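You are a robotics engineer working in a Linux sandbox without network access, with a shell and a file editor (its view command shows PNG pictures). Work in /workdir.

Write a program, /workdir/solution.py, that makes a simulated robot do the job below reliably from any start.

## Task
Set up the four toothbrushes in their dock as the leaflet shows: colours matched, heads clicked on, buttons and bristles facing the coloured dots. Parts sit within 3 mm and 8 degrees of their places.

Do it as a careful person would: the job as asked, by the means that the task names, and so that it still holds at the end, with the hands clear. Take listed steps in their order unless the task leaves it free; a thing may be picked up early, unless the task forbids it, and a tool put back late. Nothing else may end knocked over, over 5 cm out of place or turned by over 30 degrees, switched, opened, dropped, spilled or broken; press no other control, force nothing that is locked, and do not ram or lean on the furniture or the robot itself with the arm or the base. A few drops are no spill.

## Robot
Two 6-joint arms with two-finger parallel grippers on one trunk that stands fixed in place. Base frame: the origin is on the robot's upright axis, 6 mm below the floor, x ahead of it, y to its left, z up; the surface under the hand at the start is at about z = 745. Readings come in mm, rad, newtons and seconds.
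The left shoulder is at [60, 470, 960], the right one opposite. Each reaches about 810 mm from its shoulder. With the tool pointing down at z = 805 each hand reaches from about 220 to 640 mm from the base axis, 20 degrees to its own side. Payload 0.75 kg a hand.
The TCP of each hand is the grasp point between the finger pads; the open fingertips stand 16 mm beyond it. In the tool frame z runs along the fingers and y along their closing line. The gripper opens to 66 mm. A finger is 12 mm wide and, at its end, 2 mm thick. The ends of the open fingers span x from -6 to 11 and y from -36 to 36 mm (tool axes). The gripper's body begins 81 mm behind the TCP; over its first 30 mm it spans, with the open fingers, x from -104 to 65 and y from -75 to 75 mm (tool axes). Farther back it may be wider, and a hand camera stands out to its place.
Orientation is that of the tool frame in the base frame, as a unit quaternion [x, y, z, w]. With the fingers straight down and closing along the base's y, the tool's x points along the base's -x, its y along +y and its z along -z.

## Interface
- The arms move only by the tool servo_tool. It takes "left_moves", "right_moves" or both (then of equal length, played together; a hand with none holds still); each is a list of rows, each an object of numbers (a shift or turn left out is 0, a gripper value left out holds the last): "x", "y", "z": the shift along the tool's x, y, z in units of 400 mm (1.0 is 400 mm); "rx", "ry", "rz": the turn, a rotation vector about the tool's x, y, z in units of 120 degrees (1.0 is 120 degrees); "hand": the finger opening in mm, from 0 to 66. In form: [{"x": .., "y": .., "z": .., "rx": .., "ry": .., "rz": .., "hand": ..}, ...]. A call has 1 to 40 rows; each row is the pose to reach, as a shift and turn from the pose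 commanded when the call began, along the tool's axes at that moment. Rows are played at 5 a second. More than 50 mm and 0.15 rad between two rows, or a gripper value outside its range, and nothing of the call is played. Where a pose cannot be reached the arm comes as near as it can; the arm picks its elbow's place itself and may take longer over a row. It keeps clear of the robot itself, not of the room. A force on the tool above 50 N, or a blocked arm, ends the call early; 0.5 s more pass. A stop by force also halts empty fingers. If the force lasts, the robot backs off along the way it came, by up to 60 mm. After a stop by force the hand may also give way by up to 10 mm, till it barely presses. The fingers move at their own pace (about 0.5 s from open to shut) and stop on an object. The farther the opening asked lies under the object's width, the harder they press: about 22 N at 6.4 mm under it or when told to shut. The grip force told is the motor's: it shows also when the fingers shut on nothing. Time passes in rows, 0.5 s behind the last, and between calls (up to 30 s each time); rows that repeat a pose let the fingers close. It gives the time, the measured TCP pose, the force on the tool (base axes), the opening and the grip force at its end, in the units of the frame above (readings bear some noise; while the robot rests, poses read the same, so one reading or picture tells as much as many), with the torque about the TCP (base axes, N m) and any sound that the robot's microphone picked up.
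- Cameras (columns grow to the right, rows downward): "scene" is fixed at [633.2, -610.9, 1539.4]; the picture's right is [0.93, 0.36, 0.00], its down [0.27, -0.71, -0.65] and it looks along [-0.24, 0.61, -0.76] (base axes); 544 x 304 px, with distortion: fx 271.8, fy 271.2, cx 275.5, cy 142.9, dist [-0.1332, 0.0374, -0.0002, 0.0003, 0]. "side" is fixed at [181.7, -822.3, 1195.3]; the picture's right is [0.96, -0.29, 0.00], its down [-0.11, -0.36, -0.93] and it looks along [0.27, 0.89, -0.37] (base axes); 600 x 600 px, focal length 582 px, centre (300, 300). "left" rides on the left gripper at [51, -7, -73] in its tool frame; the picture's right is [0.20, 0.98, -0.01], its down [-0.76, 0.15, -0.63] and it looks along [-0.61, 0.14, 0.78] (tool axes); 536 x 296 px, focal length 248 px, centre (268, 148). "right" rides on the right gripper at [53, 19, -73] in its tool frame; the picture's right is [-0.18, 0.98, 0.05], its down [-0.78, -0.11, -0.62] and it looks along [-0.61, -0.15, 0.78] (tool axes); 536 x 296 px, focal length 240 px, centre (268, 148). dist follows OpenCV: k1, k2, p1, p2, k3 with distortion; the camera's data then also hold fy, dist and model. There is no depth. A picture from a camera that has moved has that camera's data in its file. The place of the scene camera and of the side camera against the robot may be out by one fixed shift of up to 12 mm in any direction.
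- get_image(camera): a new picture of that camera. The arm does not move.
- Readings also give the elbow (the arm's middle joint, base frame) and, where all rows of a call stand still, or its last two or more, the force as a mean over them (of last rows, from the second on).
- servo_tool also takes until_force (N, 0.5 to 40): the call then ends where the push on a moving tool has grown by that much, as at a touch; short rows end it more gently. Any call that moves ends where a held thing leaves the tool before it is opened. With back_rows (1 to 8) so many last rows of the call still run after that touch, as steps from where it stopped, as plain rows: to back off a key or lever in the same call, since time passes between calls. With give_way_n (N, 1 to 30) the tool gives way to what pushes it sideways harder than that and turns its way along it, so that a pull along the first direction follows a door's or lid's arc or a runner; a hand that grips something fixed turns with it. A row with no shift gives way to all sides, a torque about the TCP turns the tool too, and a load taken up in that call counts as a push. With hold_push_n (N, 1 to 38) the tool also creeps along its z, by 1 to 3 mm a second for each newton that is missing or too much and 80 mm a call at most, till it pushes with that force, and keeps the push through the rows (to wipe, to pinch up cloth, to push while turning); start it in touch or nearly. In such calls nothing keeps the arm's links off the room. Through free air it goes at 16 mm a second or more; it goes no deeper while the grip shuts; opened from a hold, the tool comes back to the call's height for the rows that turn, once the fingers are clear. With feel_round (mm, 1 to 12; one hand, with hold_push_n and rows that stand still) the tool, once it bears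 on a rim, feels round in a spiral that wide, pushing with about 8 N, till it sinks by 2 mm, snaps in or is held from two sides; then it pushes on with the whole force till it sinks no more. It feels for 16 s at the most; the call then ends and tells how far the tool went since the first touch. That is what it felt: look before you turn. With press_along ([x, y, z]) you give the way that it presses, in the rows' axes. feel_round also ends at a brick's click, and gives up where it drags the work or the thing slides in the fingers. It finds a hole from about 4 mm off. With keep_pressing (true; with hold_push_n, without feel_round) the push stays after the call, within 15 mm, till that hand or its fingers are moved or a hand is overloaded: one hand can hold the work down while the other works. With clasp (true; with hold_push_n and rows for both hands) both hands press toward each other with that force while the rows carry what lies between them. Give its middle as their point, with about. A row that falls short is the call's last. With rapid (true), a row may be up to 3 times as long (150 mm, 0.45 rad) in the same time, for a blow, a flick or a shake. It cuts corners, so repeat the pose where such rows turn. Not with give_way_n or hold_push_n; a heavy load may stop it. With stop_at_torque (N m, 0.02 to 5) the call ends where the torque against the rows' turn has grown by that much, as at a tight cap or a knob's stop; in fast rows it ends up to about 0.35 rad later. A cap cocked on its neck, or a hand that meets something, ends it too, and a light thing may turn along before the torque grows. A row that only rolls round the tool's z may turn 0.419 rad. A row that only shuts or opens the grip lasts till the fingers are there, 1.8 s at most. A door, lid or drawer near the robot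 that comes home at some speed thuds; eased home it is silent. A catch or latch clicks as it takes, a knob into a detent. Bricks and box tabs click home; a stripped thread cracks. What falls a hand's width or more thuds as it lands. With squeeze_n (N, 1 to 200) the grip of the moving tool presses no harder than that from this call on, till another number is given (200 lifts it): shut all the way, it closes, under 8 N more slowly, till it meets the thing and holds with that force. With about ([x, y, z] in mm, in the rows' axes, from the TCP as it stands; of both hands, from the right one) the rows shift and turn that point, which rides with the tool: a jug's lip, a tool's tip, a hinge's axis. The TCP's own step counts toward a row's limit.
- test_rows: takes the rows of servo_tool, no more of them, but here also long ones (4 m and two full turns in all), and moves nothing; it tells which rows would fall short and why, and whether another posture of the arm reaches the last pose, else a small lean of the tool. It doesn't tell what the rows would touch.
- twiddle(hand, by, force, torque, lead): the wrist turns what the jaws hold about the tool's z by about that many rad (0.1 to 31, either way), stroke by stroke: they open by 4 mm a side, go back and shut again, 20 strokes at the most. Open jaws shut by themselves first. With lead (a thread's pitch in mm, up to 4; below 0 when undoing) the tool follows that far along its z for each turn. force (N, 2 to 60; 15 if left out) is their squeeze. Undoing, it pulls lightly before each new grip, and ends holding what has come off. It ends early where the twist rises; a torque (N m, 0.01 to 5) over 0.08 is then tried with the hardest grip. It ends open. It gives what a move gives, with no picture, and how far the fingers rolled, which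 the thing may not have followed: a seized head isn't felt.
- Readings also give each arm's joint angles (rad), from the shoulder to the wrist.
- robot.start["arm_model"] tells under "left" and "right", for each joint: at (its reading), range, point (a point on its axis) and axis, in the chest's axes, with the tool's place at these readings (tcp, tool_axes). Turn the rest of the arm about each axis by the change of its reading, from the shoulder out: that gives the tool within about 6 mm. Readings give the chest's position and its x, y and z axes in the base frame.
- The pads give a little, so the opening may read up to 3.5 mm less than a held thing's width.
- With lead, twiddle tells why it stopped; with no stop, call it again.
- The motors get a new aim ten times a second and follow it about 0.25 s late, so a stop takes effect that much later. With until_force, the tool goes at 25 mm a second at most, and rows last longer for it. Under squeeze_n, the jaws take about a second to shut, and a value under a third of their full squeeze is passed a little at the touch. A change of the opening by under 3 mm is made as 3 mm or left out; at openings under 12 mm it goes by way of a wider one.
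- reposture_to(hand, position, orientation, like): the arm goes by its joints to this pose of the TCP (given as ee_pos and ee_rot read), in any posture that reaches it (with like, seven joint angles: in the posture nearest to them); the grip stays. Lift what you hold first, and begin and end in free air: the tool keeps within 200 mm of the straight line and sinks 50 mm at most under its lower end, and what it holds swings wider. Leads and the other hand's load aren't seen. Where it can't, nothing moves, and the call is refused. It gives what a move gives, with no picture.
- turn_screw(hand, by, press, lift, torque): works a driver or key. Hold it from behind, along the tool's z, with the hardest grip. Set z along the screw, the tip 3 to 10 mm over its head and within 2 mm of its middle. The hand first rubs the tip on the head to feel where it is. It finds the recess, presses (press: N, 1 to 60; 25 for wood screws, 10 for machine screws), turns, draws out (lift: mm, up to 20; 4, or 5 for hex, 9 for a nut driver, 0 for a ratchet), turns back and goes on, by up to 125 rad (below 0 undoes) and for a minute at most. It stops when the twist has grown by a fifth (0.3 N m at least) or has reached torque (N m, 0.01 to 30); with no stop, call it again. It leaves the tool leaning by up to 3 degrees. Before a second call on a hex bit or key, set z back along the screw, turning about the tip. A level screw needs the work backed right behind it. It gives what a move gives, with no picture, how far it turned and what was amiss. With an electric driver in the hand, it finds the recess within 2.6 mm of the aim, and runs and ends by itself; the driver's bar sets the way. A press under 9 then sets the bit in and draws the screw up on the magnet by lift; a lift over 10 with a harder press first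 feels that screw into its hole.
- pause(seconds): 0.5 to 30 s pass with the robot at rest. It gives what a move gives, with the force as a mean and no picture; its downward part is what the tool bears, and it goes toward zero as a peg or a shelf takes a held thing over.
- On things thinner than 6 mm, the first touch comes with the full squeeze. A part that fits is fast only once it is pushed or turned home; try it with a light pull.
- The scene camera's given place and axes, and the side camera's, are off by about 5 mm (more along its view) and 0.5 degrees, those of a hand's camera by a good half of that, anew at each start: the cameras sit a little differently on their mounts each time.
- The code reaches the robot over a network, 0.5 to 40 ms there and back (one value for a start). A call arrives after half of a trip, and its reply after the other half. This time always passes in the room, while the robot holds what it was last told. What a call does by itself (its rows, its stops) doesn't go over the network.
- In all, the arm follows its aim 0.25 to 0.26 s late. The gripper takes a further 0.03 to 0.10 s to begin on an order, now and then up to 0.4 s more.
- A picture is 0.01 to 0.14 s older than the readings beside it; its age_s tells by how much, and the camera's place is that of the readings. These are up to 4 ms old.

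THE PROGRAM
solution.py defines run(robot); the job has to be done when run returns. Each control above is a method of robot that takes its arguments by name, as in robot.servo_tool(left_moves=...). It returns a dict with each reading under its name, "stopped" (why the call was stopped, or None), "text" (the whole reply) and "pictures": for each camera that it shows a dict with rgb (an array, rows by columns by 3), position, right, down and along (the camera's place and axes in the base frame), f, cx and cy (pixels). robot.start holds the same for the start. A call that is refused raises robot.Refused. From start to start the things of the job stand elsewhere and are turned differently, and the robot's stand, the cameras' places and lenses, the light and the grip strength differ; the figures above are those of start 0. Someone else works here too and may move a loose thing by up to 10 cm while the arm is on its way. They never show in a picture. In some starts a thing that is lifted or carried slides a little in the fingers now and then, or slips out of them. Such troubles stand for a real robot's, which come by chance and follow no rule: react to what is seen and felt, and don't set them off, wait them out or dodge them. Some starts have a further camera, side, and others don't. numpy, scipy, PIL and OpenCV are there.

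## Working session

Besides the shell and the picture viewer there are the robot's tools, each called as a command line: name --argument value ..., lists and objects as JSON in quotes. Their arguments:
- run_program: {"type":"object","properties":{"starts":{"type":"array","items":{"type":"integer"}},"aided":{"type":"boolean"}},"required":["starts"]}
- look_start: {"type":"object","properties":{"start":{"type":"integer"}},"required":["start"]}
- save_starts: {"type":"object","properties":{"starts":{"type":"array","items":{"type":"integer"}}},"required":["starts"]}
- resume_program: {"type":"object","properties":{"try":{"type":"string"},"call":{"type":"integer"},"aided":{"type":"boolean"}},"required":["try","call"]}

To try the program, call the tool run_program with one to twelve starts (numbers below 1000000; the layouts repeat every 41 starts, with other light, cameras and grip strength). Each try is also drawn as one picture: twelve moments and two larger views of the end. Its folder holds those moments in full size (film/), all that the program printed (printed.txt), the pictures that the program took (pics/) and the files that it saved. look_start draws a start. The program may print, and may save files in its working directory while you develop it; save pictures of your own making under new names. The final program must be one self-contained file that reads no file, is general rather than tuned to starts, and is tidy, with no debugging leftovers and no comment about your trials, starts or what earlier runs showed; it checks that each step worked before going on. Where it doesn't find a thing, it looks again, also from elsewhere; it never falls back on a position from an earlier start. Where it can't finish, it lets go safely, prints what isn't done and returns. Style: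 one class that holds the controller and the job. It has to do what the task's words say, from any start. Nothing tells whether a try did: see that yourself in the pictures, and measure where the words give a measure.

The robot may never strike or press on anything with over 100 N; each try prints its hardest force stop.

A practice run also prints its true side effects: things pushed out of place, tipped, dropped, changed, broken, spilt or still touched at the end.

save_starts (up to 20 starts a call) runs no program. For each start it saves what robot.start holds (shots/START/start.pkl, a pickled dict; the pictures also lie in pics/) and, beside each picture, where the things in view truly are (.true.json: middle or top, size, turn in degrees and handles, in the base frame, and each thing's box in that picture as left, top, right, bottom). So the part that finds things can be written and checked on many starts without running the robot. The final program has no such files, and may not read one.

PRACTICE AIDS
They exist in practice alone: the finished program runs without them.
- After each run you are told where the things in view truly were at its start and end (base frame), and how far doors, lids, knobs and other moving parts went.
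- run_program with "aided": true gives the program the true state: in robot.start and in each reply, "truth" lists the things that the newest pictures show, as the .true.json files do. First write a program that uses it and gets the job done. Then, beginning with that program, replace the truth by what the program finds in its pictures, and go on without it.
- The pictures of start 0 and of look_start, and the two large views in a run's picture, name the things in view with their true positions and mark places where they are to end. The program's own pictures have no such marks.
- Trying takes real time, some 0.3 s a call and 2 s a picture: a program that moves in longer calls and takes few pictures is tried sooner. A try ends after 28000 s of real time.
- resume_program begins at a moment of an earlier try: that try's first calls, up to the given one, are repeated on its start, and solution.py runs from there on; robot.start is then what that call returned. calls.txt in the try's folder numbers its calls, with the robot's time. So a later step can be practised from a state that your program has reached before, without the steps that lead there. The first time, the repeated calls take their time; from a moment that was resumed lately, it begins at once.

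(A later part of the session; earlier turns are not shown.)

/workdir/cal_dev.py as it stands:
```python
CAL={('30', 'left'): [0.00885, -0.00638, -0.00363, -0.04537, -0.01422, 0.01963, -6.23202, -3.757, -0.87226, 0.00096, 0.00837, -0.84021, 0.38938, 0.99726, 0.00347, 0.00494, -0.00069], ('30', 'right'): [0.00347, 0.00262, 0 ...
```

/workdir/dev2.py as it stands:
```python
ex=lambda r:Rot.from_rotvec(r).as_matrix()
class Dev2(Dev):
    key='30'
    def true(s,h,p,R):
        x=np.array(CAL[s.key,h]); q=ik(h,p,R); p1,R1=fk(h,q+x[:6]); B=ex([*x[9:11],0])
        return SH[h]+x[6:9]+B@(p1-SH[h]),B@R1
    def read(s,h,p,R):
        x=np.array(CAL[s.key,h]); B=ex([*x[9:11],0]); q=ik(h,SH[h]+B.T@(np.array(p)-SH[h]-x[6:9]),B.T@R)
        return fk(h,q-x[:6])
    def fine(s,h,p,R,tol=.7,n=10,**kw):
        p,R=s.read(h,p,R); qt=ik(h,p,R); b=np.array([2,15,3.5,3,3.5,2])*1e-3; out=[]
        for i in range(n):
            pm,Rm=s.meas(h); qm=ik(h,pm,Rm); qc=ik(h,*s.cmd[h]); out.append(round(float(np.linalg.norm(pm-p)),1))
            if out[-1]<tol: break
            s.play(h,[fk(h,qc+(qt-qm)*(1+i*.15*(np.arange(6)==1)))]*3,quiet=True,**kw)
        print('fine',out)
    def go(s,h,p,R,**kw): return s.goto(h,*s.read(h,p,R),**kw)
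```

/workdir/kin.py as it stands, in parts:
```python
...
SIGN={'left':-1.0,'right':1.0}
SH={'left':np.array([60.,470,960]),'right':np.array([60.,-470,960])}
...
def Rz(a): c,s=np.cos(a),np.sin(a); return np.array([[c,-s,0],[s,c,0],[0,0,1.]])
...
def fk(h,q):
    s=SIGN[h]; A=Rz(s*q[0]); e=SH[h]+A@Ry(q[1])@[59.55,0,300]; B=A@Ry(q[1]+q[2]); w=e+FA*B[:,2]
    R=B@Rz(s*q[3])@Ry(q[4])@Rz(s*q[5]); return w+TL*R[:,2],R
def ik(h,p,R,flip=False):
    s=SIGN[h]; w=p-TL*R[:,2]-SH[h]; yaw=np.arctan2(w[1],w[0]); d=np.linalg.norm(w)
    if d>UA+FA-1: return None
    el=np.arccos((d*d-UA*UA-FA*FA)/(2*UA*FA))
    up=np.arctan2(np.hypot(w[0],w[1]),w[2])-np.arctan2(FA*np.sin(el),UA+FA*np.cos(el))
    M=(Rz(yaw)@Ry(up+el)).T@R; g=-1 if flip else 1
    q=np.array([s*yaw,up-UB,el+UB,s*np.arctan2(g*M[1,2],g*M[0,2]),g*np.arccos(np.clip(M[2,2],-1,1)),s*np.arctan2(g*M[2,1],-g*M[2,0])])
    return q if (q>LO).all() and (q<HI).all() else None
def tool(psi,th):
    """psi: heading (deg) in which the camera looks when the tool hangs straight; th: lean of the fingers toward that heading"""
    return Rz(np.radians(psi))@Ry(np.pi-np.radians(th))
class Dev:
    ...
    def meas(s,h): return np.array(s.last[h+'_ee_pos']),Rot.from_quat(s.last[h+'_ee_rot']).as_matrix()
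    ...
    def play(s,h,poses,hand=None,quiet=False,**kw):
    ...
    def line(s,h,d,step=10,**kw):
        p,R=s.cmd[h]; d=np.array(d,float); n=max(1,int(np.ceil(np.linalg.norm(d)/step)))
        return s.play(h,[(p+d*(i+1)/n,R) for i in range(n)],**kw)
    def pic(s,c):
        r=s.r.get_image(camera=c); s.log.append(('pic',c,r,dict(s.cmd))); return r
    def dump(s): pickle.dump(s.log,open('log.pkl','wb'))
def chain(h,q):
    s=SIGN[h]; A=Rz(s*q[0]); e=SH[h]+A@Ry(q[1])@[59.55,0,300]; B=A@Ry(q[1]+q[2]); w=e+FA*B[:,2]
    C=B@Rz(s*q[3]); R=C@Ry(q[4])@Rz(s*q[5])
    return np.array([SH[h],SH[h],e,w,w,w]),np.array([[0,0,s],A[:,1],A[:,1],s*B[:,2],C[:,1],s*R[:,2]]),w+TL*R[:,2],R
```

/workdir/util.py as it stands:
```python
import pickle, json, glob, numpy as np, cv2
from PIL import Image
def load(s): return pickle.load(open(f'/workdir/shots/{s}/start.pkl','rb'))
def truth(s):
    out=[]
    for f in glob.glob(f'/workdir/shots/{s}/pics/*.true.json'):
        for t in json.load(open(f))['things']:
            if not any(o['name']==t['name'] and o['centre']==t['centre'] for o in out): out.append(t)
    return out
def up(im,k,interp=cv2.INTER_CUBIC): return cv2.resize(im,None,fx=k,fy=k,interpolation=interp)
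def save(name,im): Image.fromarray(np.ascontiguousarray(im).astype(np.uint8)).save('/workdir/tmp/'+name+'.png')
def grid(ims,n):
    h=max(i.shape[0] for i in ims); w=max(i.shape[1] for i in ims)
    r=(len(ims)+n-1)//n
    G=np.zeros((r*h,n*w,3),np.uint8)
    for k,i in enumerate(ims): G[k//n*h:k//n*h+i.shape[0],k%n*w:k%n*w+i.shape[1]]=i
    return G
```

```bash
cd /workdir && cat e6.py && ls runs/010_start30 runs/010_start30/pics && cat a3.py | head -80
```

```text
def run(robot):
    D=Dev2(robot)
    def look(h,target,R,dist,a=38,up=True):
        a=np.radians(a); p=np.array(target)-R@(np.array([52,0,-73])+dist*np.array([-np.sin(a),0,np.cos(a)]))
        if up: D.go(h,[*p[:2],970],R,quiet=True)
        D.go(h,p,R,quiet=True); D.play(h,[D.cmd[h]]*4,quiet=True); D.pic(h)
        if up: D.go(h,[*p[:2],970],R,quiet=True)
    look('left',(518,428,870),tool(-19,50),115)
    look('left',(518,428,820),tool(-19,50),135)
    look('left',(518,428,770),tool(-19,35),140)
    look('left',(518,428,830),tool(25,50),140)
    look('right',(444,-255,795),tool(6,45),115)
    look('right',(497,-404,800),tool(90,45),115)
    look('right',(497,-404,800),tool(150,-38),115)
    look('right',(394,-144,740),tool(30,30),120)
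    look('right',(394,-144,740),tool(-170,-30),130)
    look('right',(385,-29,765),tool(30,0),130)
    R0=tool(0,90)
    D.go('right',(480,20,1000),R0,quiet=True)
    D.go('right',(480,20,920),R0,quiet=True)
    D.go('left',(330,150,1150),tool(-90,25),quiet=True)
    look('left',(370,20,920),tool(-90,25),310,18,False)
    for a in (-45,-90,-135,45,90):
        q=ik('right',*D.cmd['right']); q[5]=np.radians(a*1.); D.goto('right',*fk('right',q),quiet=True); D.pic('left')
    for a in (135,170,0):
        q=ik('right',*D.cmd['right']); q[5]=np.radians(a*1.); D.goto('right',*fk('right',q),quiet=True); D.pic('left')
    D.dump()
runs/010_start30:
calls.txt
film
film.png
log.pkl
pics
printed.txt
solution.py

runs/010_start30/pics:
000_left.json
000_left.png
000_right.json
000_right.png
000_scene.json
000_scene.png
000_side.json
000_side.png
005_left.json
005_left.png
011_left.json
011_left.png
017_left.json
017_left.png
023_left.json
023_left.png
029_right.json
029_right.png
036_right.json
036_right.png
043_right.json
043_right.png
049_right.json
049_right.png
056_right.json
056_right.png
063_right.json
063_right.png
073_left.json
073_left.png
076_left.json
076_left.png
078_left.json
078_left.png
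080_left.json
080_left.png
083_left.json
083_left.png
085_left.json
085_left.png
087_left.json
087_left.png
090_left.json
090_left.png
092_left.json
092_left.png
from util import *; from kin import *
from scipy.optimize import least_squares
import sys
np.set_printoptions(suppress=True,linewidth=200,precision=2)
def cam(p): return np.array(p['position']),np.stack([p['right'],p['down'],p['along']],1)
def proj(p,c,R,X):
    Y=(X-c)@R; return Y[...,:2]/Y[...,2:]*p['f']+[p['cx']-.5,p['cy']-.5]
def samp(im,xy):
    return cv2.remap(im,xy[...,0].astype(np.float32),xy[...,1].astype(np.float32),cv2.INTER_CUBIC,borderMode=cv2.BORDER_REPLICATE)
def edges(im,pt,n,reach):
    t=np.arange(-reach-1,reach+1.01,.5); S=samp(im,pt[:,None]+n[:,None]*t[None,:,None])
    G=np.linalg.norm(S[:,2:]-S[:,:-2],axis=2); t=t[1:-1]
    k=np.clip(G.argmax(1),1,len(t)-2); i=np.arange(len(k)); a,b,c=G[i,k-1],G[i,k],G[i,k+1]
    return t[k]+.5*np.clip(.5*(a-c)/np.minimum(a-2*b+c,-1e-6),-1,1),b
def model(g):
    pitch,hy,hr,dy,dr,L,W=g; a=np.linspace(0,2*np.pi,24,endpoint=False); u=np.stack([np.cos(a),np.sin(a),0*a],1); tn=np.stack([-np.sin(a),np.cos(a),0*a],1)
    P=[];T=[]
    for k in (-1.5,-.5,.5,1.5):
        P+=[[k*pitch,hy,0]+hr*u,[k*pitch,dy,0]+dr*u]; T+=[tn,tn]
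    for s in(-1,1):
        x=np.linspace(-.48,.48,50); P.append(np.stack([x*L,0*x+s*W/2,0*x],1)); T.append(np.tile([1,0,0],(50,1)))
        x=np.linspace(-.45,.45,16); P.append(np.stack([0*x+s*L/2,x*W,0*x],1)); T.append(np.tile([0,1,0],(16,1)))
    return np.concatenate(P),np.concatenate(T)
g0=np.array([66,8,14.2,-24,8,276,80.])
out={}
for run in ['005_start30','005_start14','005_start33']:
    L=pickle.load(open(f'runs/{run}/log.pkl','rb'))
    d=[t for t in L[0][2]['truth'] if 'dock' in t['name']][0]; sc=d['size'][0]/276
    Rd=Rz(np.radians(d['yaw'])); pd=np.array(d['centre'])+[0,0,15*sc]
    W=lambda X:pd+sc*X@Rd.T
    V=[]
    masks={h:np.max([l[2]['pictures'][h]['rgb'].max(2) for l in L if l[0]=='pic' and l[1]==h],0) for h in SIGN}
    for i,l in enumerate(L):
        if l[0]!='pic' or l[1] not in SIGN: continue
        h=l[1]; p=l[2]['pictures'][h]; im=p['rgb'].astype(np.float32); c,R=cam(p)
        ok=cv2.erode((masks[h]>125).astype(np.uint8),np.ones((9,9)))
        ok[:3]=0;ok[-3:]=0;ok[:,:3]=0;ok[:,-3:]=0
        wh=cv2.GaussianBlur(im.min(2)-.7*(im.max(2)-im.min(2)),(0,0),1.5)
        P,T=model(g0); N=np.cross(T,[0,0,1.]); N[192:]*=-np.sign((N[192:]*P[192:]).sum(1))[:,None]
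        best=[]
        for roll in np.radians(np.arange(-6,6.1,1.5)):
          for z in(-8,0,8):
            A=proj(p,c+z*R[:,2],R@Rz(roll),W(P+3*N))[::2]; B=proj(p,c+z*R[:,2],R@Rz(roll),W(P-3*N))[::2]
            sh=np.stack(np.meshgrid(np.arange(-36,37,2.),np.arange(-36,37,2.)),-1).reshape(-1,1,2)
            s=np.clip(samp(wh,A+sh)-samp(wh,B+sh),-40,40).sum(1); k=s.argmax(); best.append((s[k],roll,z,*sh[k,0]))
        _,roll,z,sx,sy=max(best)
        R1=R@Rz(roll)@Ry(-sx/p['f'])@Rx(sy/p['f']); x=np.r_[z*R[:,2],Rot.from_matrix(R1@R.T).as_rotvec()]
        pose=lambda x,c=c,R=R:(c+x[:3],Rot.from_rotvec(x[3:]).as_matrix()@R)
        for reach in(6,4,3,2,1.5):
            pt=proj(p,*pose(x),W(P)); t=proj(p,*pose(x),W(P+.1*T))-pt; n=np.stack([t[:,1],-t[:,0]],1); n/=np.linalg.norm(n,axis=1)[:,None]
            o,st=edges(255*(im/255)**2.2,pt,n,reach); m=(st>6)&(samp(ok,pt[None])[0]>0); e=pt+o[:,None]*n
            f=lambda x,g=g0,p=p,pose=pose,e=e,n=n,m=m:((proj(p,*pose(x),W(model(g)[0]))-e)*n).sum(1)[m]
            x=least_squares(f,x,loss='cauchy',f_scale=reach/5,x_scale=[1,1,1,.004,.004,.004]).x
        V.append(dict(h=h,f=f,x=x,c=c,R=R,read=L[i-1][2],prev=L[i-2][2],med=np.median(abs(f(x)))))
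    print(np.array([v['med'] for v in V]))
    V=[v for v in V if v['med']<.5]
    def F(z): return np.concatenate([v['f'](z[6+6*i:12+6*i],np.r_[z[:5],276,z[5]]) for i,v in enumerate(V[::3])])
    r=least_squares(F,np.concatenate([g0[[0,1,2,3,4,6]]]+[v['x'] for v in V[::3]]),loss='cauchy',f_scale=.2,x_scale='jac',max_nfev=15)
    print(run,sc,r.x[:6],np.median(abs(r.fun)))
    g=np.r_[r.x[:5],276,r.x[5]]
    for v in V:
        r=least_squares(lambda x:v['f'](x,g),v['x'],loss='cauchy',f_scale=.2,x_scale='jac'); v['x']=r.x; v['H']=r.jac.T@r.jac; del v['f']
    out[run]=V
pickle.dump(out,open('tmp/poses.pkl','wb'))
```

```bash
cd /workdir && cat > b1.py <<'E'
from util import *
L=pickle.load(open('runs/010_start30/log.pkl','rb'))
P=[l[2]['pictures'][l[1]]['rgb'][::-1,::-1] for l in L if l[0]=='pic']
save('g1',grid(P[:10],3)); save('g2',grid(P[10:],3))
print([(t['name'],t.get('centre'),t['size'],t.get('yaw')) for t in L[0][2]['truth']])
E
python3 b1.py; cat a5.py | head -40
```

```text
[('toothbrush dock', [439.0, 55.0, 750.0], [276.0, 80.0, 30.0], -118.0), ('pink toothbrush handle', [507.0, 243.0, 812.0], [27.0, 27.0, 154.0], -50.0), ('pink marker ring', [394.0, -144.0, 739.0], [18.0, 18.0, 9.0], -125.0), ('blue toothbrush handle', [379.0, 250.0, 812.0], [27.0, 27.0, 154.0], -93.0), ('blue marker ring', [397.0, -221.0, 739.0], [18.0, 18.0, 9.0], -140.0), ('green toothbrush handle', [276.0, 257.0, 812.0], [27.0, 27.0, 154.0], -38.0), ('green marker ring', [458.0, -152.0, 739.0], [18.0, 18.0, 9.0], 28.0), ('purple toothbrush handle', [518.0, 428.0, 812.0], [27.0, 27.0, 154.0], -109.0), ('purple marker ring', [566.0, -133.0, 739.0], [18.0, 18.0, 9.0], -152.0), ('brush head', [444.0, -255.0, 780.0], [14.0, 19.0, 75.0], -84.0), ('brush head', [460.0, -298.0, 780.0], [14.0, 19.0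, 75.0], -85.0), ('brush head', [496.0, -355.0, 780.0], [14.0, 19.0, 75.0], -65.0), ('brush head', [497.0, -404.0, 780.0], [14.0, 19.0, 75.0], -90.0), ('brush head holder', [483.0, -342.0, 747.0], [204.0, 51.0, 24.0], -70.0), ('leaflet', [747.0, -177.0, 862.0], [401.0, 184.0, 253.0], -79.0)]
from util import *; from kin import *
from scipy.optimize import least_squares
np.set_printoptions(suppress=True,linewidth=200,precision=2)
out=pickle.load(open('tmp/poses.pkl','rb'))
ex=lambda r:Rot.from_rotvec(r).as_matrix()
sd=np.r_[np.radians([.7,.5,.5,2.3,1.3,2.5]),4,4,4,np.radians([.4,.4]),3,3,3,np.radians([.3,.3,.3])]
res={}
for run,V in out.items():
  for h in SIGN:
    def F(x):
        r=[x/sd]
        for v in V:
            if v['h']!=h: continue
            q=np.array(v['read'][h+'_joint angles'])[[0,1,3,4,5,6]]; p0,R0=fk(h,q); p1,R1=fk(h,q+x[:6]); B=ex([*x[9:11],0])
            p1=SH[h]+x[6:9]+B@(p1-SH[h]); R1=B@R1
            c=p1+R1@(R0.T@(v['c']-p0)+x[11:14]); R=R1@ex(x[14:17])@R0.T
            cov=np.linalg.inv(v['H'])*.3**2+np.diag([.1]*3+[.0003]*3)**2; Wt=np.linalg.cholesky(np.linalg.inv(cov)).T
            r.append(Wt@(np.r_[c-v['c'],Rot.from_matrix(R).as_rotvec()]-v['x']))
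        return np.concatenate(r)
    r=least_squares(F,0*sd,x_scale=sd); print(run,h,r.fun[17:].std().round(2),r.x/sd); res[run[-2:],h]=r.x.round(5).tolist()
open('cal_dev.py','w').write('CAL='+repr(res)+'\n')
```

View /workdir/tmp/g1.png

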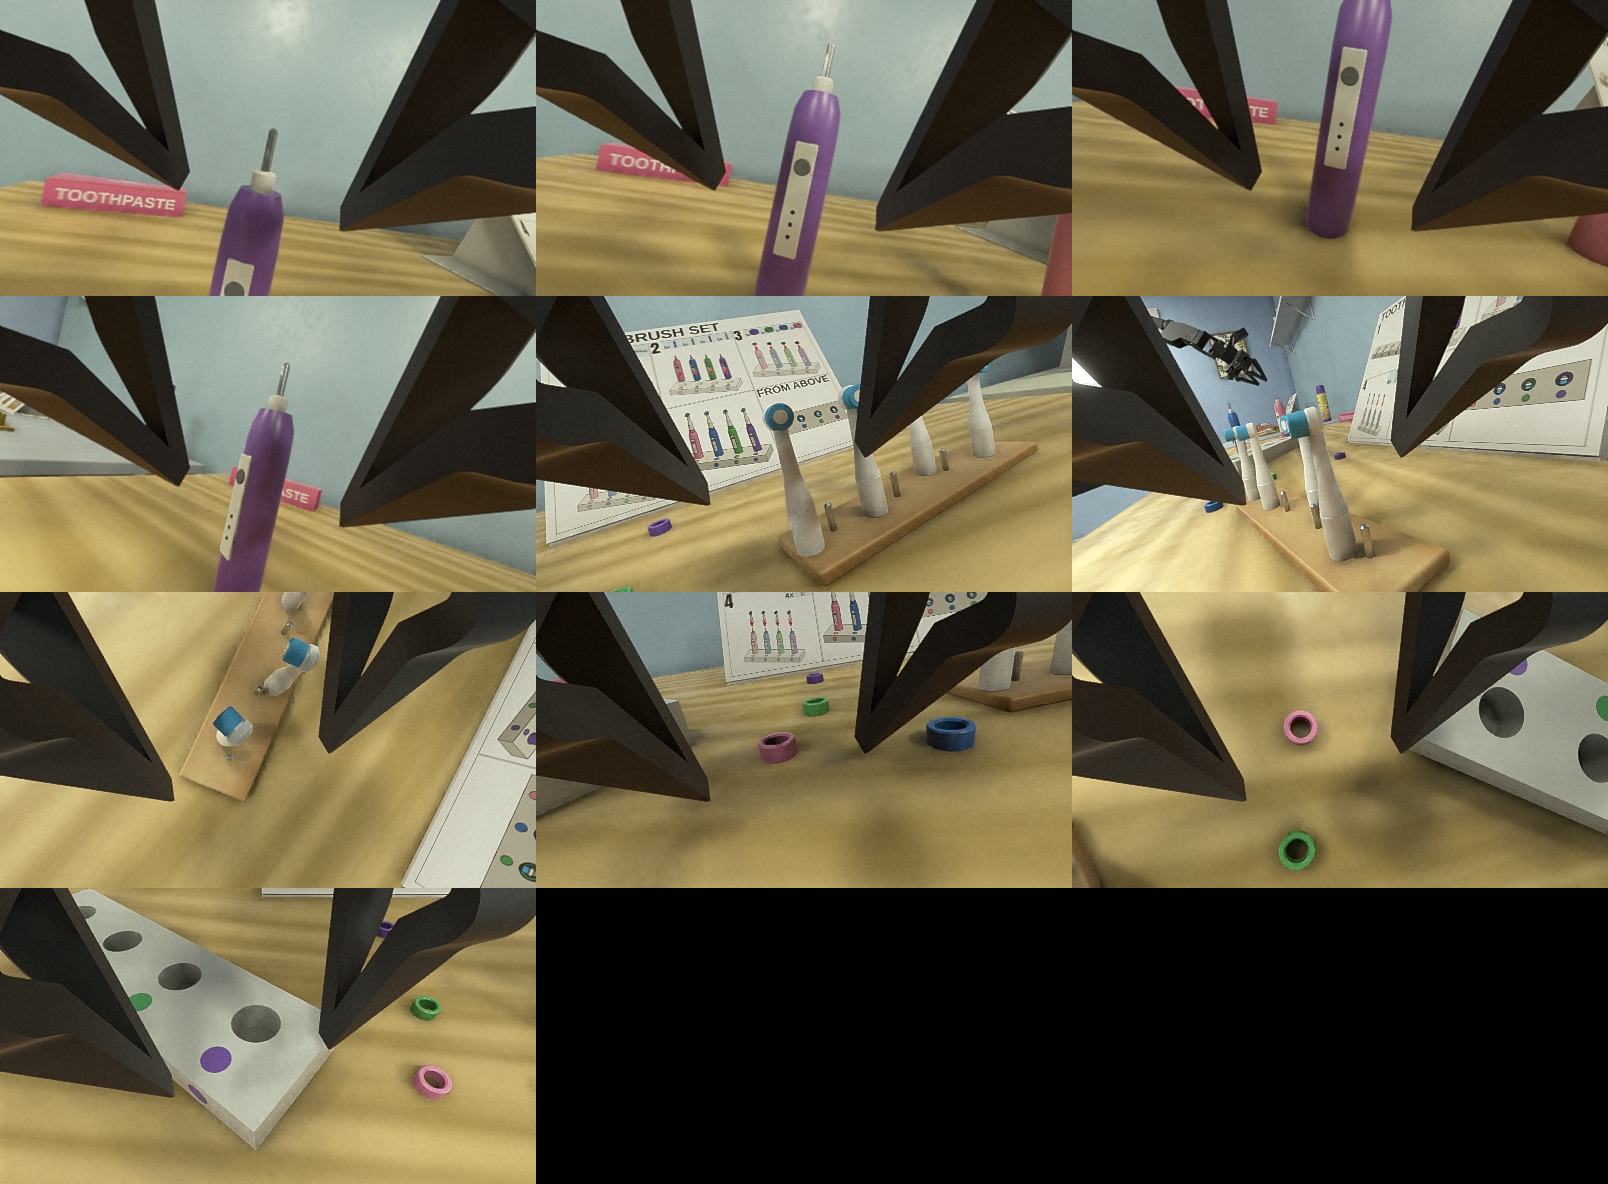

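View /workdir/tmp/g2.png

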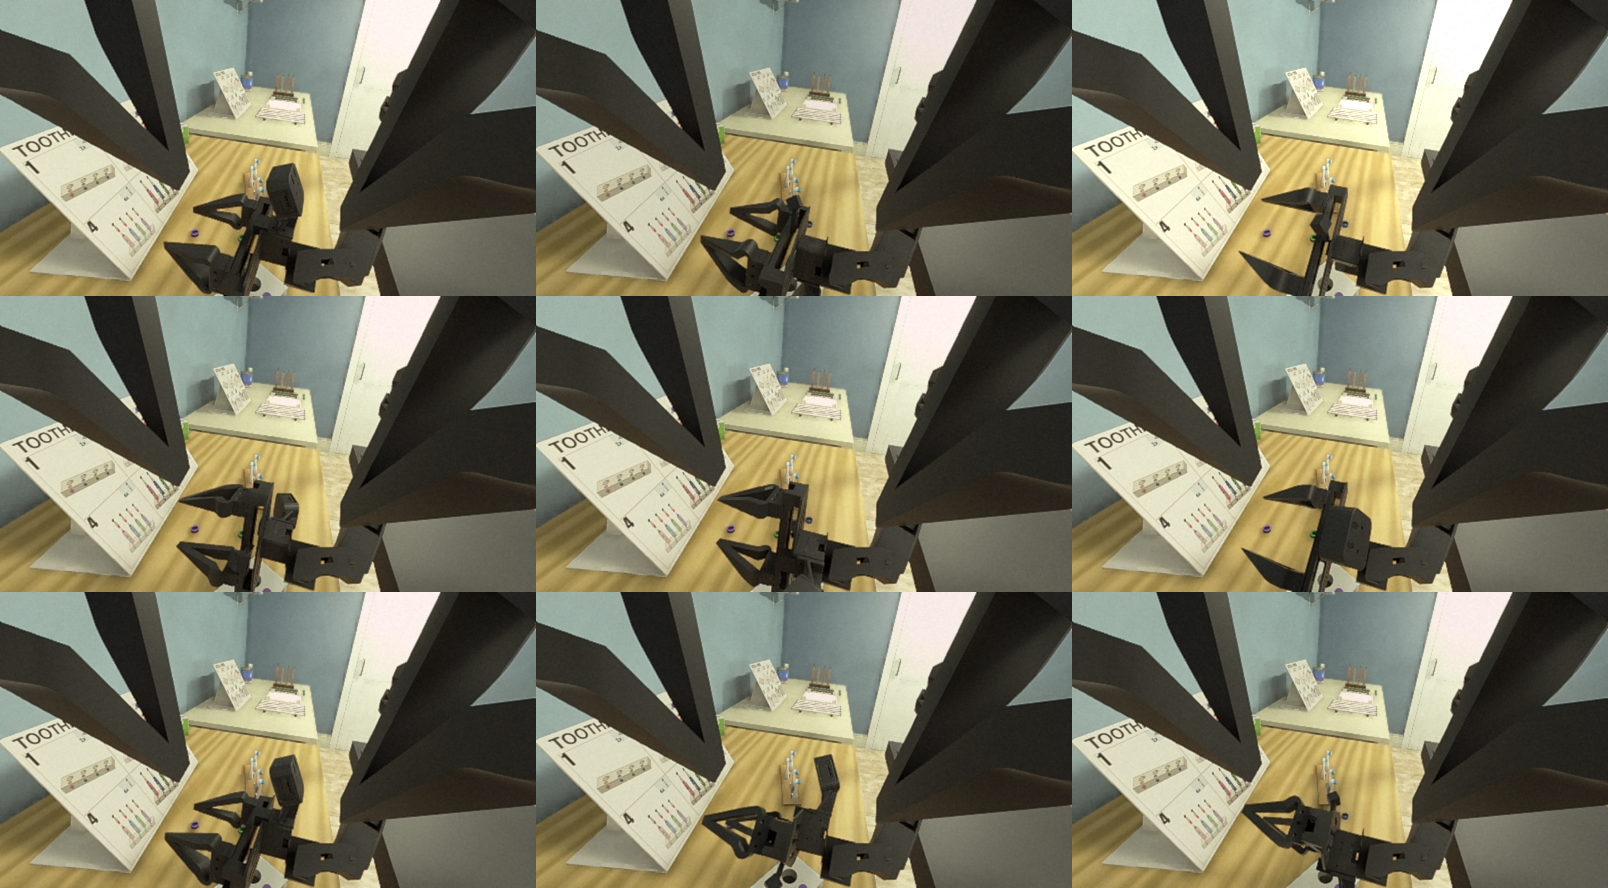

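```bash
cd /workdir && cat > b2.py <<'E'
from util import *; from kin import *; from cal_dev import CAL
ex=lambda r:Rot.from_rotvec(r).as_matrix()
def views(run,key='30'):
    L=pickle.load(open(f'runs/{run}/log.pkl','rb')); V=[]; last=L[0][2]
    for l in L:
        if l[0]=='servo': last=l[2]
        if l[0]=='pic' and l[1] in SIGN:
            h=l[1]; p=l[2]['pictures'][h]; x=np.array(CAL[key,h])
            p0,R0=np.array(last[h+'_ee_pos']),Rot.from_quat(last[h+'_ee_rot']).as_matrix()
            q=np.array(last[h+'_joint angles'])[[0,1,3,4,5,6]]; p0,R0=fk(h,q); p1,R1=fk(h,q+x[:6]); B=ex([*x[9:11],0])
            p1=SH[h]+x[6:9]+B@(p1-SH[h]); R1=B@R1
            c=p1+R1@(R0.T@(np.array(p['position'])-p0)+x[11:14]); R=R1@ex(x[14:17])@R0.T@np.stack([p['right'],p['down'],p['along']],1)
            V.append(dict(p=p,c=c,R=R,im=p['rgb'],last=last,tcp=p1,Rt=R1))
    return V
def proj(v,X):
    Y=(X-v['c'])@v['R']; p=v['p']; return Y[...,:2]/Y[...,2:]*p['f']+[p['cx']-.5,p['cy']-.5]
def rect(v,o,u,w,ur,wr,k=8,step=5):
    a=np.arange(ur[0],ur[1],1/k); b=np.arange(wr[1],wr[0],-1/k)
    X=np.array(o)+a[None,:,None]*np.array(u)+b[:,None,None]*np.array(w); xy=proj(v,X).astype(np.float32)
    im=cv2.remap(v['im'],xy[...,0],xy[...,1],cv2.INTER_CUBIC).copy()
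    for t in range(int(np.ceil(wr[0]/step))*step,wr[1],step):
        y=int((wr[1]-t)*k); cv2.line(im,(0,y),(12,y),(255,0,0)); cv2.putText(im,str(t),(13,y+4),0,.4,(255,0,0))
        for s in range(int(np.ceil(ur[0]/step))*step,ur[1],step): cv2.circle(im,(int((s-ur[0])*k),y),1 if s else 2,(255,0,0),-1)
    return im
def side(v,o,ur,wr,k=8):
    d=np.array(o)-v['c']; u=np.array([d[1],-d[0],0]); u/=np.linalg.norm(u); print((v['c']-o).round(1)); return rect(v,o,u,[0,0,1],ur,wr,k)
if __name__=='__main__':
    V=views('010_start30'); o=(518,428,735)
    save('g1',grid([side(V[0],o,(-20,20),(85,160),10),side(V[1],o,(-20,20),(35,110),10),side(V[2],o,(-20,20),(-10,65),10),side(V[3],o,(-20,20),(35,110),10)],4))
    save('g2',grid([side(V[4],(444,-255,743),(-20,20),(-8,82),10),side(V[5],(497,-404,743),(-20,20),(-8,82),10),grid([side(V[7],(394,-144,735),(-15,15),(-10,20),14),rect(V[8],(394,-144,743.5),[1,0,0],[0,1,0],(-15,15),(-15,15),14)],1)],4))
E
python3 b2.py
```

```text
[-103.8   18.7  143.6]
[-121.7   24.9   94.3]
[-120.    22.3   78.5]
[-109.2  -71.9  106.6]
[-120.4    4.9   70.3]
[ -12.1 -121.7   72. ]
[-108.4  -44.9   54.5]
```

View /workdir/tmp/g1.png

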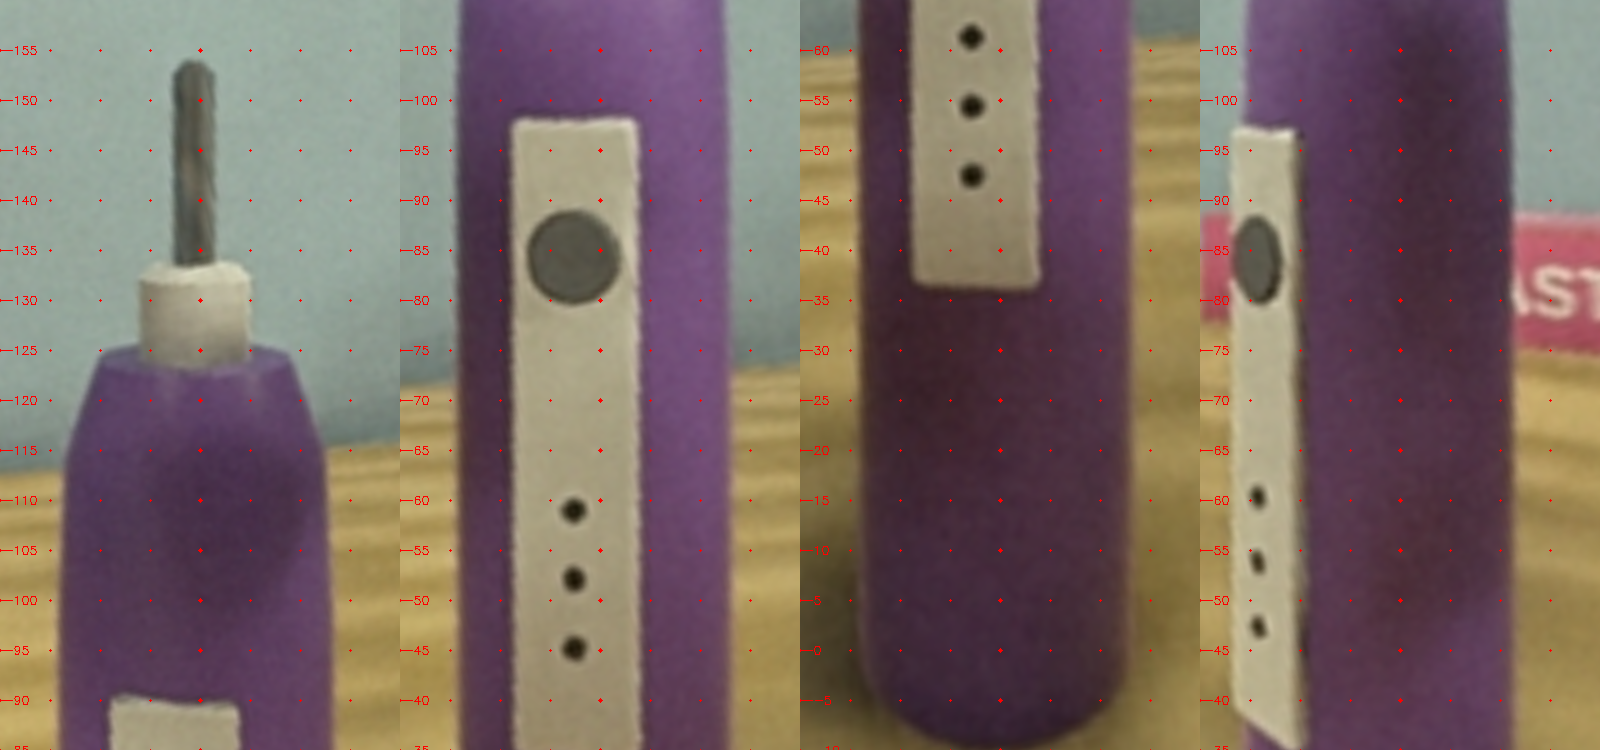

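View /workdir/tmp/g2.png

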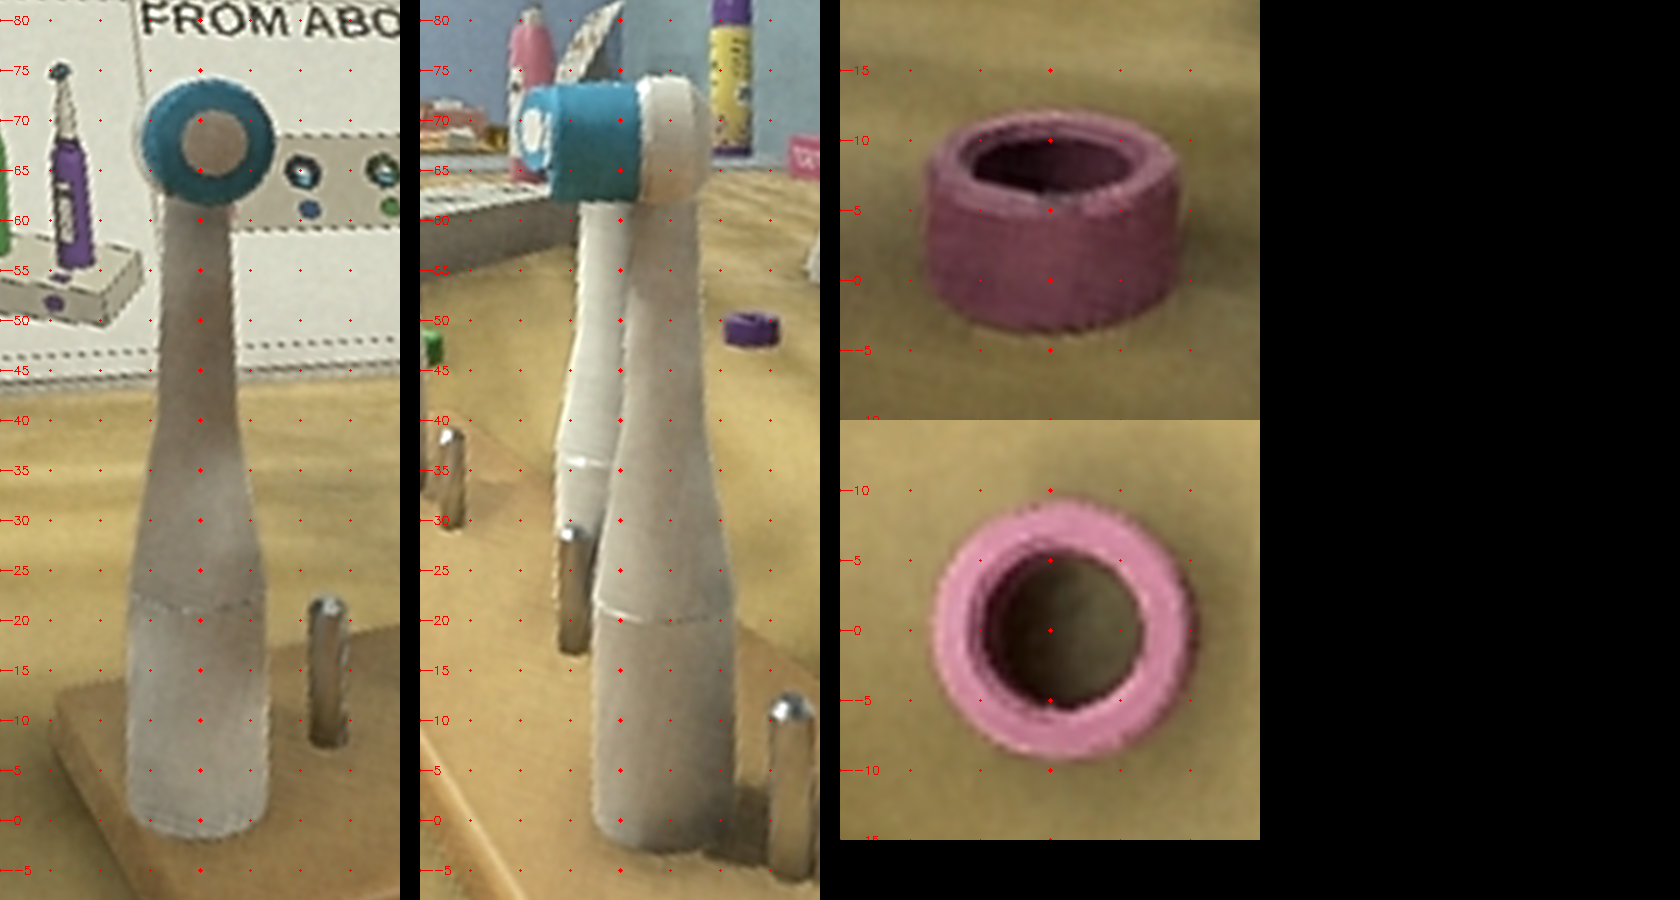

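```bash
cd /workdir
cat > e7.py <<'E'
G=np.array([3.2,0,11])
def descend(D,h,p,R,zs,rows=4,tag='',**kw):
    out=[]
    for z in zs:
        t=np.array(p,float)+[0,0,z]; qt=ik(h,*D.read(h,t-R@G,R)); qc=ik(h,*D.cmd[h]); qn=qt+qc-ik(h,*D.meas(h))
        D.play(h,[fk(h,qc+(qn-qc)*min(1,(i+1)/(rows-2))) for i in range(rows)],quiet=True,**kw)
        pm,Rm=D.true(h,*D.meas(h)); print(tag,z,(pm+Rm@G-t).round(1),D.last[h+'_force'],D.last[h+'_gripper_width'],D.last['stopped'] or '',extra(D))
def extra(D): return ' '.join(l for l in D.last['text'].split('\n') if not l.startswith(('left_','right_','chest','t:')))[:150]
def grip(D,h,w,**kw):
    D.play(h,[D.cmd[h]]*3,hand=w,quiet=True,**kw); print('grip',D.last[h+'_gripper_width'],D.last[h+'_finger_force'],extra(D))
def above(D,h,p,R,z,**kw): D.go(h,np.array(p,float)+[0,0,z]-R@G,R,quiet=True,**kw)
def tr(D,*names):
    r=D.pic('scene'); print([(t['name'],t['centre'],t.get('yaw'),t.get('tilt')) for t in r['truth'] if any(n in t['name'] for n in names)])
def look(D,h,target,R,dist,a=38):
    a=np.radians(a); p=np.array(target)-R@(np.array([52,0,-73])+dist*np.array([-np.sin(a),0,np.cos(a)]))
    D.go(h,p,R,quiet=True); D.play(h,[D.cmd[h]]*3,quiet=True); D.pic(h)
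hole=lambda i:np.array([439,55,735.])+Rz(np.radians(-118))@[(i-1.5)*66,8,0]
def run(robot):
    D=Dev2(robot); h='left'
    D.go('right',(300,-300,1050),tool(30,0),quiet=True)
    for R in (tool(0,0),tool(60,35)):
        above(D,h,(380,470,735),R,230,hand=0); above(D,h,(380,470,735),R,20)
        for i in range(10):
            D.line(h,(0,0,-8),4,quiet=True); print(D.last[h+'_ee_pos'],D.last[h+'_force'],D.last[h+'_ft_torque'])
            if np.linalg.norm(D.last[h+'_force'])>28: break
        D.line(h,(0,0,250),25,quiet=True)
    p=(507,243,735+106); R=tool(0,30)
    above(D,h,p,R,100,hand=50); above(D,h,p,R,60); descend(D,h,p,R,(30,12,0)); D.pic(h); grip(D,h,0); D.pic(h); tr(D,'pink toothb')
    above(D,h,p,R,100); R=tool(-68,30); p=hole(0)+[0,0,106]
    above(D,h,p,R,100); above(D,h,p,R,75); look(D,'right',hole(0)+[0,0,70],tool(70,25),260)
    descend(D,h,p,R,(55,43,35),tag='ins'); D.pic(h); D.pic('right'); descend(D,h,p,R,(28,20,12,6,0),tag='ins'); D.pic('right')
    descend(D,h,p,R,(10,),tag='back'); grip(D,h,50); above(D,h,p,R,100); D.pic('right'); tr(D,'pink toothb','dock')
    D.dump()
E
cat kin.py cal_dev.py dev2.py e7.py > solution.py; cat dry.py; python3 dry.py | tail -3
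```

```text
from util import *; import kin, runpy, io, contextlib
from kin import *
class Fake:
    def __init__(s):
        s.start=load(30); s.start['truth']=truth(30); s.st=dict(s.start); s.cmd={h:(np.array(s.st[h+'_ee_pos']),Rot.from_quat(s.st[h+'_ee_rot']).as_matrix()) for h in SIGN}
    def get_image(s,camera): return dict(s.start)
    def pause(s,seconds): return dict(s.st)
    def servo_tool(s,**kw):
        for h in SIGN:
            if h+'_moves' in kw:
                r=kw[h+'_moves'][-1]; p,R=s.cmd[h]; p=p+R@[r.get(k,0)*400 for k in 'xyz']; R=R@Rot.from_rotvec([r.get('r'+k,0)*np.radians(120) for k in 'xyz']).as_matrix(); s.cmd[h]=(p,R)
                s.st[h+'_ee_pos']=list(p); s.st[h+'_ee_rot']=Rot.from_matrix(R).as_quat(); s.st[h+'_joint angles']=np.insert(ik(h,p,R),2,0)
        return dict(s.st)
import os; os.chdir('tmp')
with contextlib.redirect_stdout(io.StringIO()): runpy.run_path('../solution.py')['run'](Fake())
print('dry ok')
dry ok
```

run_program --starts '[30]' --aided true

```text
start 30: the program ran to its end; ended at 61 s after 45 calls; force stops 0; side effects: none; picture: runs/011_start30/film.png
truly, at the start (base frame, mm): toothbrush dock middle [439.0, 55.0, 750.0], turned -118.0 degrees; pink toothbrush handle middle [507.0, 243.0, 812.0], turned -50.0 degrees; pink marker ring middle [394.0, -144.0, 739.0], turned -125.0 degrees; blue toothbrush handle middle [379.0, 250.0, 812.0], turned -93.0 degrees; blue marker ring middle [397.0, -221.0, 739.0], turned -140.0 degrees; green toothbrush handle middle [276.0, 257.0, 812.0], turned -38.0 degrees; green marker ring middle [458.0, -152.0, 739.0], turned 28.0 degrees; purple toothbrush handle middle [518.0, 428.0, 812.0], turned -109.0 degrees; purple marker ring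 middle [566.0, -133.0, 739.0], turned -152.0 degrees; brush head middle [444.0, -255.0, 780.0], turned -84.0 degrees; brush head middle [460.0, -298.0, 780.0], turned -85.0 degrees; brush head middle [496.0, -355.0, 780.0], turned -65.0 degrees; brush head middle [497.0, -404.0, 780.0], turned -90.0 degrees; brush head holder middle [483.0, -342.0, 747.0], turned -70.0 degrees; leaflet middle [747.0, -177.0, 862.0], turned -79.0 degrees
truly, at the end (base frame, mm): toothbrush dock middle [441.0, 55.0, 750.0], turned -119.0 degrees; pink toothbrush handle middle [495.0, 139.0, 823.0], turned -118.0 degrees; pink marker ring middle [394.0, -144.0, 739.0], turned -125.0 degrees; blue toothbrush handle middle [379.0, 250.0, 812.0], turned -93.0 degrees; blue marker ring middle [397.0, -221.0, 739.0], turned -140.0 degrees; green toothbrush handle middle [276.0, 257.0, 812.0], turned -38.0 degrees; green marker ring middle [458.0, -152.0, 739.0], turned 28.0 degrees; purple toothbrush handle middle [518.0, 428.0, 812.0], turned -109.0 degrees; purple marker ring middle [566.0, -133.0, 739.0], turned -152.0 degrees; brush head middle [444.0, -255.0, 780.0], turned -84.0 degrees; brush head middle [460.0, -298.0, 780.0], turned -85.0 degrees; brush head middle [496.0, -355.0, 780.0], turned -65.0 degrees; brush head middle [497.0, -404.0, 780.0], turned -90.0 degrees; leaflet middle [747.0, -177.0, 862.0], turned -79.0 degrees; brush head holder middle [483.0, -342.0, 747.0], turned -70.0 degrees
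[388.7, 466.8, 761.9] [1.2, 0.7, 2.2] [-0.01, 0.12, -0.01]
[388.0, 466.6, 753.2] [0.7, -0.1, 1.9] [-0.03, 0.18, 0.01]
[388.4, 466.8, 751.2] [-7.9, 2.9, 25.2] [0.03, 0.54, 0.01]
[388.6, 466.9, 751.0] [-18.5, 4.0, 43.2] [0.05, 0.86, 0.02]
[380.0, 471.4, 761.1] [-0.1, -0.1, 2.0] [0.16, -0.02, 0.1]
[378.6, 472.0, 753.5] [-4.7, 0.7, 7.9] [0.0, 0.04, 0.03]
[378.9, 472.4, 753.0] [-22.1, -2.4, 36.1] [-0.23, 0.41, -0.07]
 30 [0.4 0.3 0.2] [1.7, 0.0, 2.0] 49.8  left joints allow a turn about the tool's z of: [3.84, -2.094]
 12 [-0.3 -0.6  0.4] [0.2, -0.9, 2.2] 49.8  left joints allow a turn about the tool's z of: [4.014, -2.094]
 0 [-0.3 -1.2  0.1] [1.2, -0.8, 2.7] 49.8  left joints allow a turn about the tool's z of: [4.014, -2.094]
grip 24.8 32.7 left joints allow a turn about the tool's z of: [4.014, -2.094]
[('pink toothbrush handle', [507.0, 242.0, 812.0], -50.0, 1)]
ins 55 [ 0.1 -0.6  0.5] [0.7, 0.2, 0.8] 24.8  left joints allow a turn about the tool's z of: [2.094, -4.014]
ins 43 [ 0.4  0.6 -1. ] [1.5, -0.9, 0.5] 24.8  left joints allow a turn about the tool's z of: [2.094, -4.014]
ins 35 [ 0.6 -0.1  0.5] [1.6, -0.1, 0.2] 24.8  left joints allow a turn about the tool's z of: [2.094, -4.014]
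ins 28 [ 1.6 -0.2  2. ] [2.1, -1.7, 4.9] 24.8  left joints allow a turn about the tool's z of: [1.92, -4.014]
ins 20 [-1.3 -0.2 -1.7] [1.3, -0.6, 0.0] 24.8  left joints allow a turn about the tool's z of: [1.92, -4.014]
ins 12 [-1.2 -0.2 -0.8] [0.5, -0.1, 0.6] 24.8  left joints allow a turn about the tool's z of: [1.92, -4.014]
ins 6 [ 0.8 -2.2  5.1] [-0.8, 0.4, 4.3] 24.8  left joints allow a turn about the tool's z of: [1.92, -4.014]
ins 0 [ 4.5 -2.8 11. ] [1.8, -1.0, 15.2] 24.8  left joints allow a turn about the tool's z of: [1.92, -4.014]
back 10 [ 2.1 -1.   0.9] [0.7, -1.3, 14.5] 24.8  left joints allow a turn about the tool's z of: [1.92, -4.014]
grip 49.8 0.0 left joints allow a turn about the tool's z of: [1.92, -4.014]
[('toothbrush dock', [441.0, 55.0, 750.0], -119.0, 0), ('pink toothbrush handle', [495.0, 139.0, 823.0], -118.0, 0)]
```

```bash
cd /workdir && cat > b3.py <<'E'
from util import *; from kin import *
import sys
np.set_printoptions(suppress=True,linewidth=200,precision=2)
L=pickle.load(open(f'runs/{sys.argv[1]}/log.pkl','rb'))
for i,l in enumerate(L):
    if l[0]=='servo' and l[1]=='left':
        h=l[1]; r=l[2]; q=np.array(r[h+'_joint angles'])[[0,1,3,4,5,6]]; P,A,p,R=chain(h,q)
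        tau=np.cross(A,p-P)@r[h+'_force']/1000+A@r[h+'_ft_torque']
        if np.linalg.norm(r[h+'_force'])>4 or i%4==0: print(i,((q-ik(h,*l[3][h]))*1000).round(1),tau)
print(L[5][2]['text'])
save('g1',grid([l[2]['pictures'][l[1]]['rgb'][::-1,::-1] for l in L if l[0]=='pic' and l[1] in SIGN],3))
E
python3 b3.py 011_start30
```

```text
2 [ -7.   22.7  -4.1  18.5   6.  -11.9] [-0.09 -0.06 -1.77 -0.02 -1.01 -0.02]
4 [  3.3  -5.3  -4.4  34.9   4.2 -24.2] [-0.22 -0.84 -0.78 -0.06 -0.12 -0.  ]
6 [  3.3 -23.8  -2.6  33.9  18.9 -25.5] [-0.94 -6.09  0.33 -0.27  2.1   0.03]
7 [  1.3 -49.    1.4  33.7  37.  -25.9] [-1.28 -9.47  2.77 -0.4   4.51  0.06]
8 [ -9.7  21.   13.7  21.7  -6.7 -18.8] [ 0.03  0.83  0.7   0.02 -0.13 -0.01]
9 [ -9.2  11.   -2.5  20.4 -10.5 -14.2] [ 0.56 -0.03 -1.7  -0.27 -1.03 -0.  ]
12 [  4.3 -16.4  -0.1  22.6 -11.3 -12.7] [-0.26 -1.36  1.24  0.27  1.03  0.01]
13 [  8.3 -41.2   5.   40.2   1.3 -26. ] [ 0.8  -6.36  5.22  1.25  3.47 -0.2 ]
15 [ -4.6 -10.    7.2  13.6   7.    1. ] [-0.06  0.79  1.86  0.17  1.04 -0.01]
16 [ -2.2 -13.4  -4.5  19.9   0.  -13.4] [ 0.37 -0.97 -0.81  0.01 -0.15  0.01]
24 [ -2.6  28.   16.2  13.6 -14.   -8. ] [ 0.06  2.3   1.68  0.19  0.25 -0.01]
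25 [-0.5 -7.6 10.   4.8  1.9  2.6] [ 0.59  1.03  1.84 -0.15  0.9   0.02]
32 [ -3.7  -5.4 -10.7  10.3  19.5  -6. ] [-0.36 -0.07 -0.37 -0.09 -0.14 -0.06]
35 [ -2.9 -10.7  -5.9  11.5   6.7 -10. ] [ 0.16 -2.58 -2.25  0.29 -0.44 -0.03]
36 [ -2.4  -9.8  -3.6  13.5   3.5 -12.4] [-0.1  -0.09 -0.42  0.08 -0.19 -0.01]
38 [  0.  -15.1  -8.9  18.8  13.2  -8.8] [ 0.17 -1.96 -0.88  0.21  0.24  0.04]
39 [  0.5 -28.5 -13.9  27.1   4.7  -1.2] [-0.06 -8.07 -5.44  1.11 -0.68  0.16]
41 [  0.4 -29.3 -11.9  34.1 -11.9  -8.5] [ 0.23 -8.3  -5.63  1.16 -1.15  0.06]
t: 10.5
left_ee_pos: [388.0, 466.6, 753.2]
left_ee_rot: [-0.014, 1.0, -0.023, -0.004]
left_force: [0.7, -0.1, 1.9]
left_ft_torque: [-0.03, 0.18, 0.01]
left_gripper_width: 0.0
left_finger_force: 24.9
left_joint angles: [-0.017, 0.417, 0.0, 2.187, 0.087, 0.55, -0.065]
left_elbow: [236.0, 473.0, 1210.2]
right_ee_pos: [301.0, -300.8, 1048.6]
right_ee_rot: [-0.236, 0.972, -0.009, -0.007]
right_force: [3.6, 3.1, 2.0]
right_ft_torque: [0.06, -0.04, -0.01]
right_gripper_width: 66.0
right_finger_force: 0.2
right_joint angles: [0.621, -0.199, 0.0, 1.829, -0.012, 1.532, 0.145]
right_elbow: [58.8, -471.1, 1266.0]
left joints allow a turn about the tool's z of: [2.967, -3.142]
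chest position: [-0.0, 0.2, 960.1]
chest axes: [[1.0, 0.0, 0.0], [0.0, 1.0, 0.0], [0.0, 0.0, 1.0]]
```

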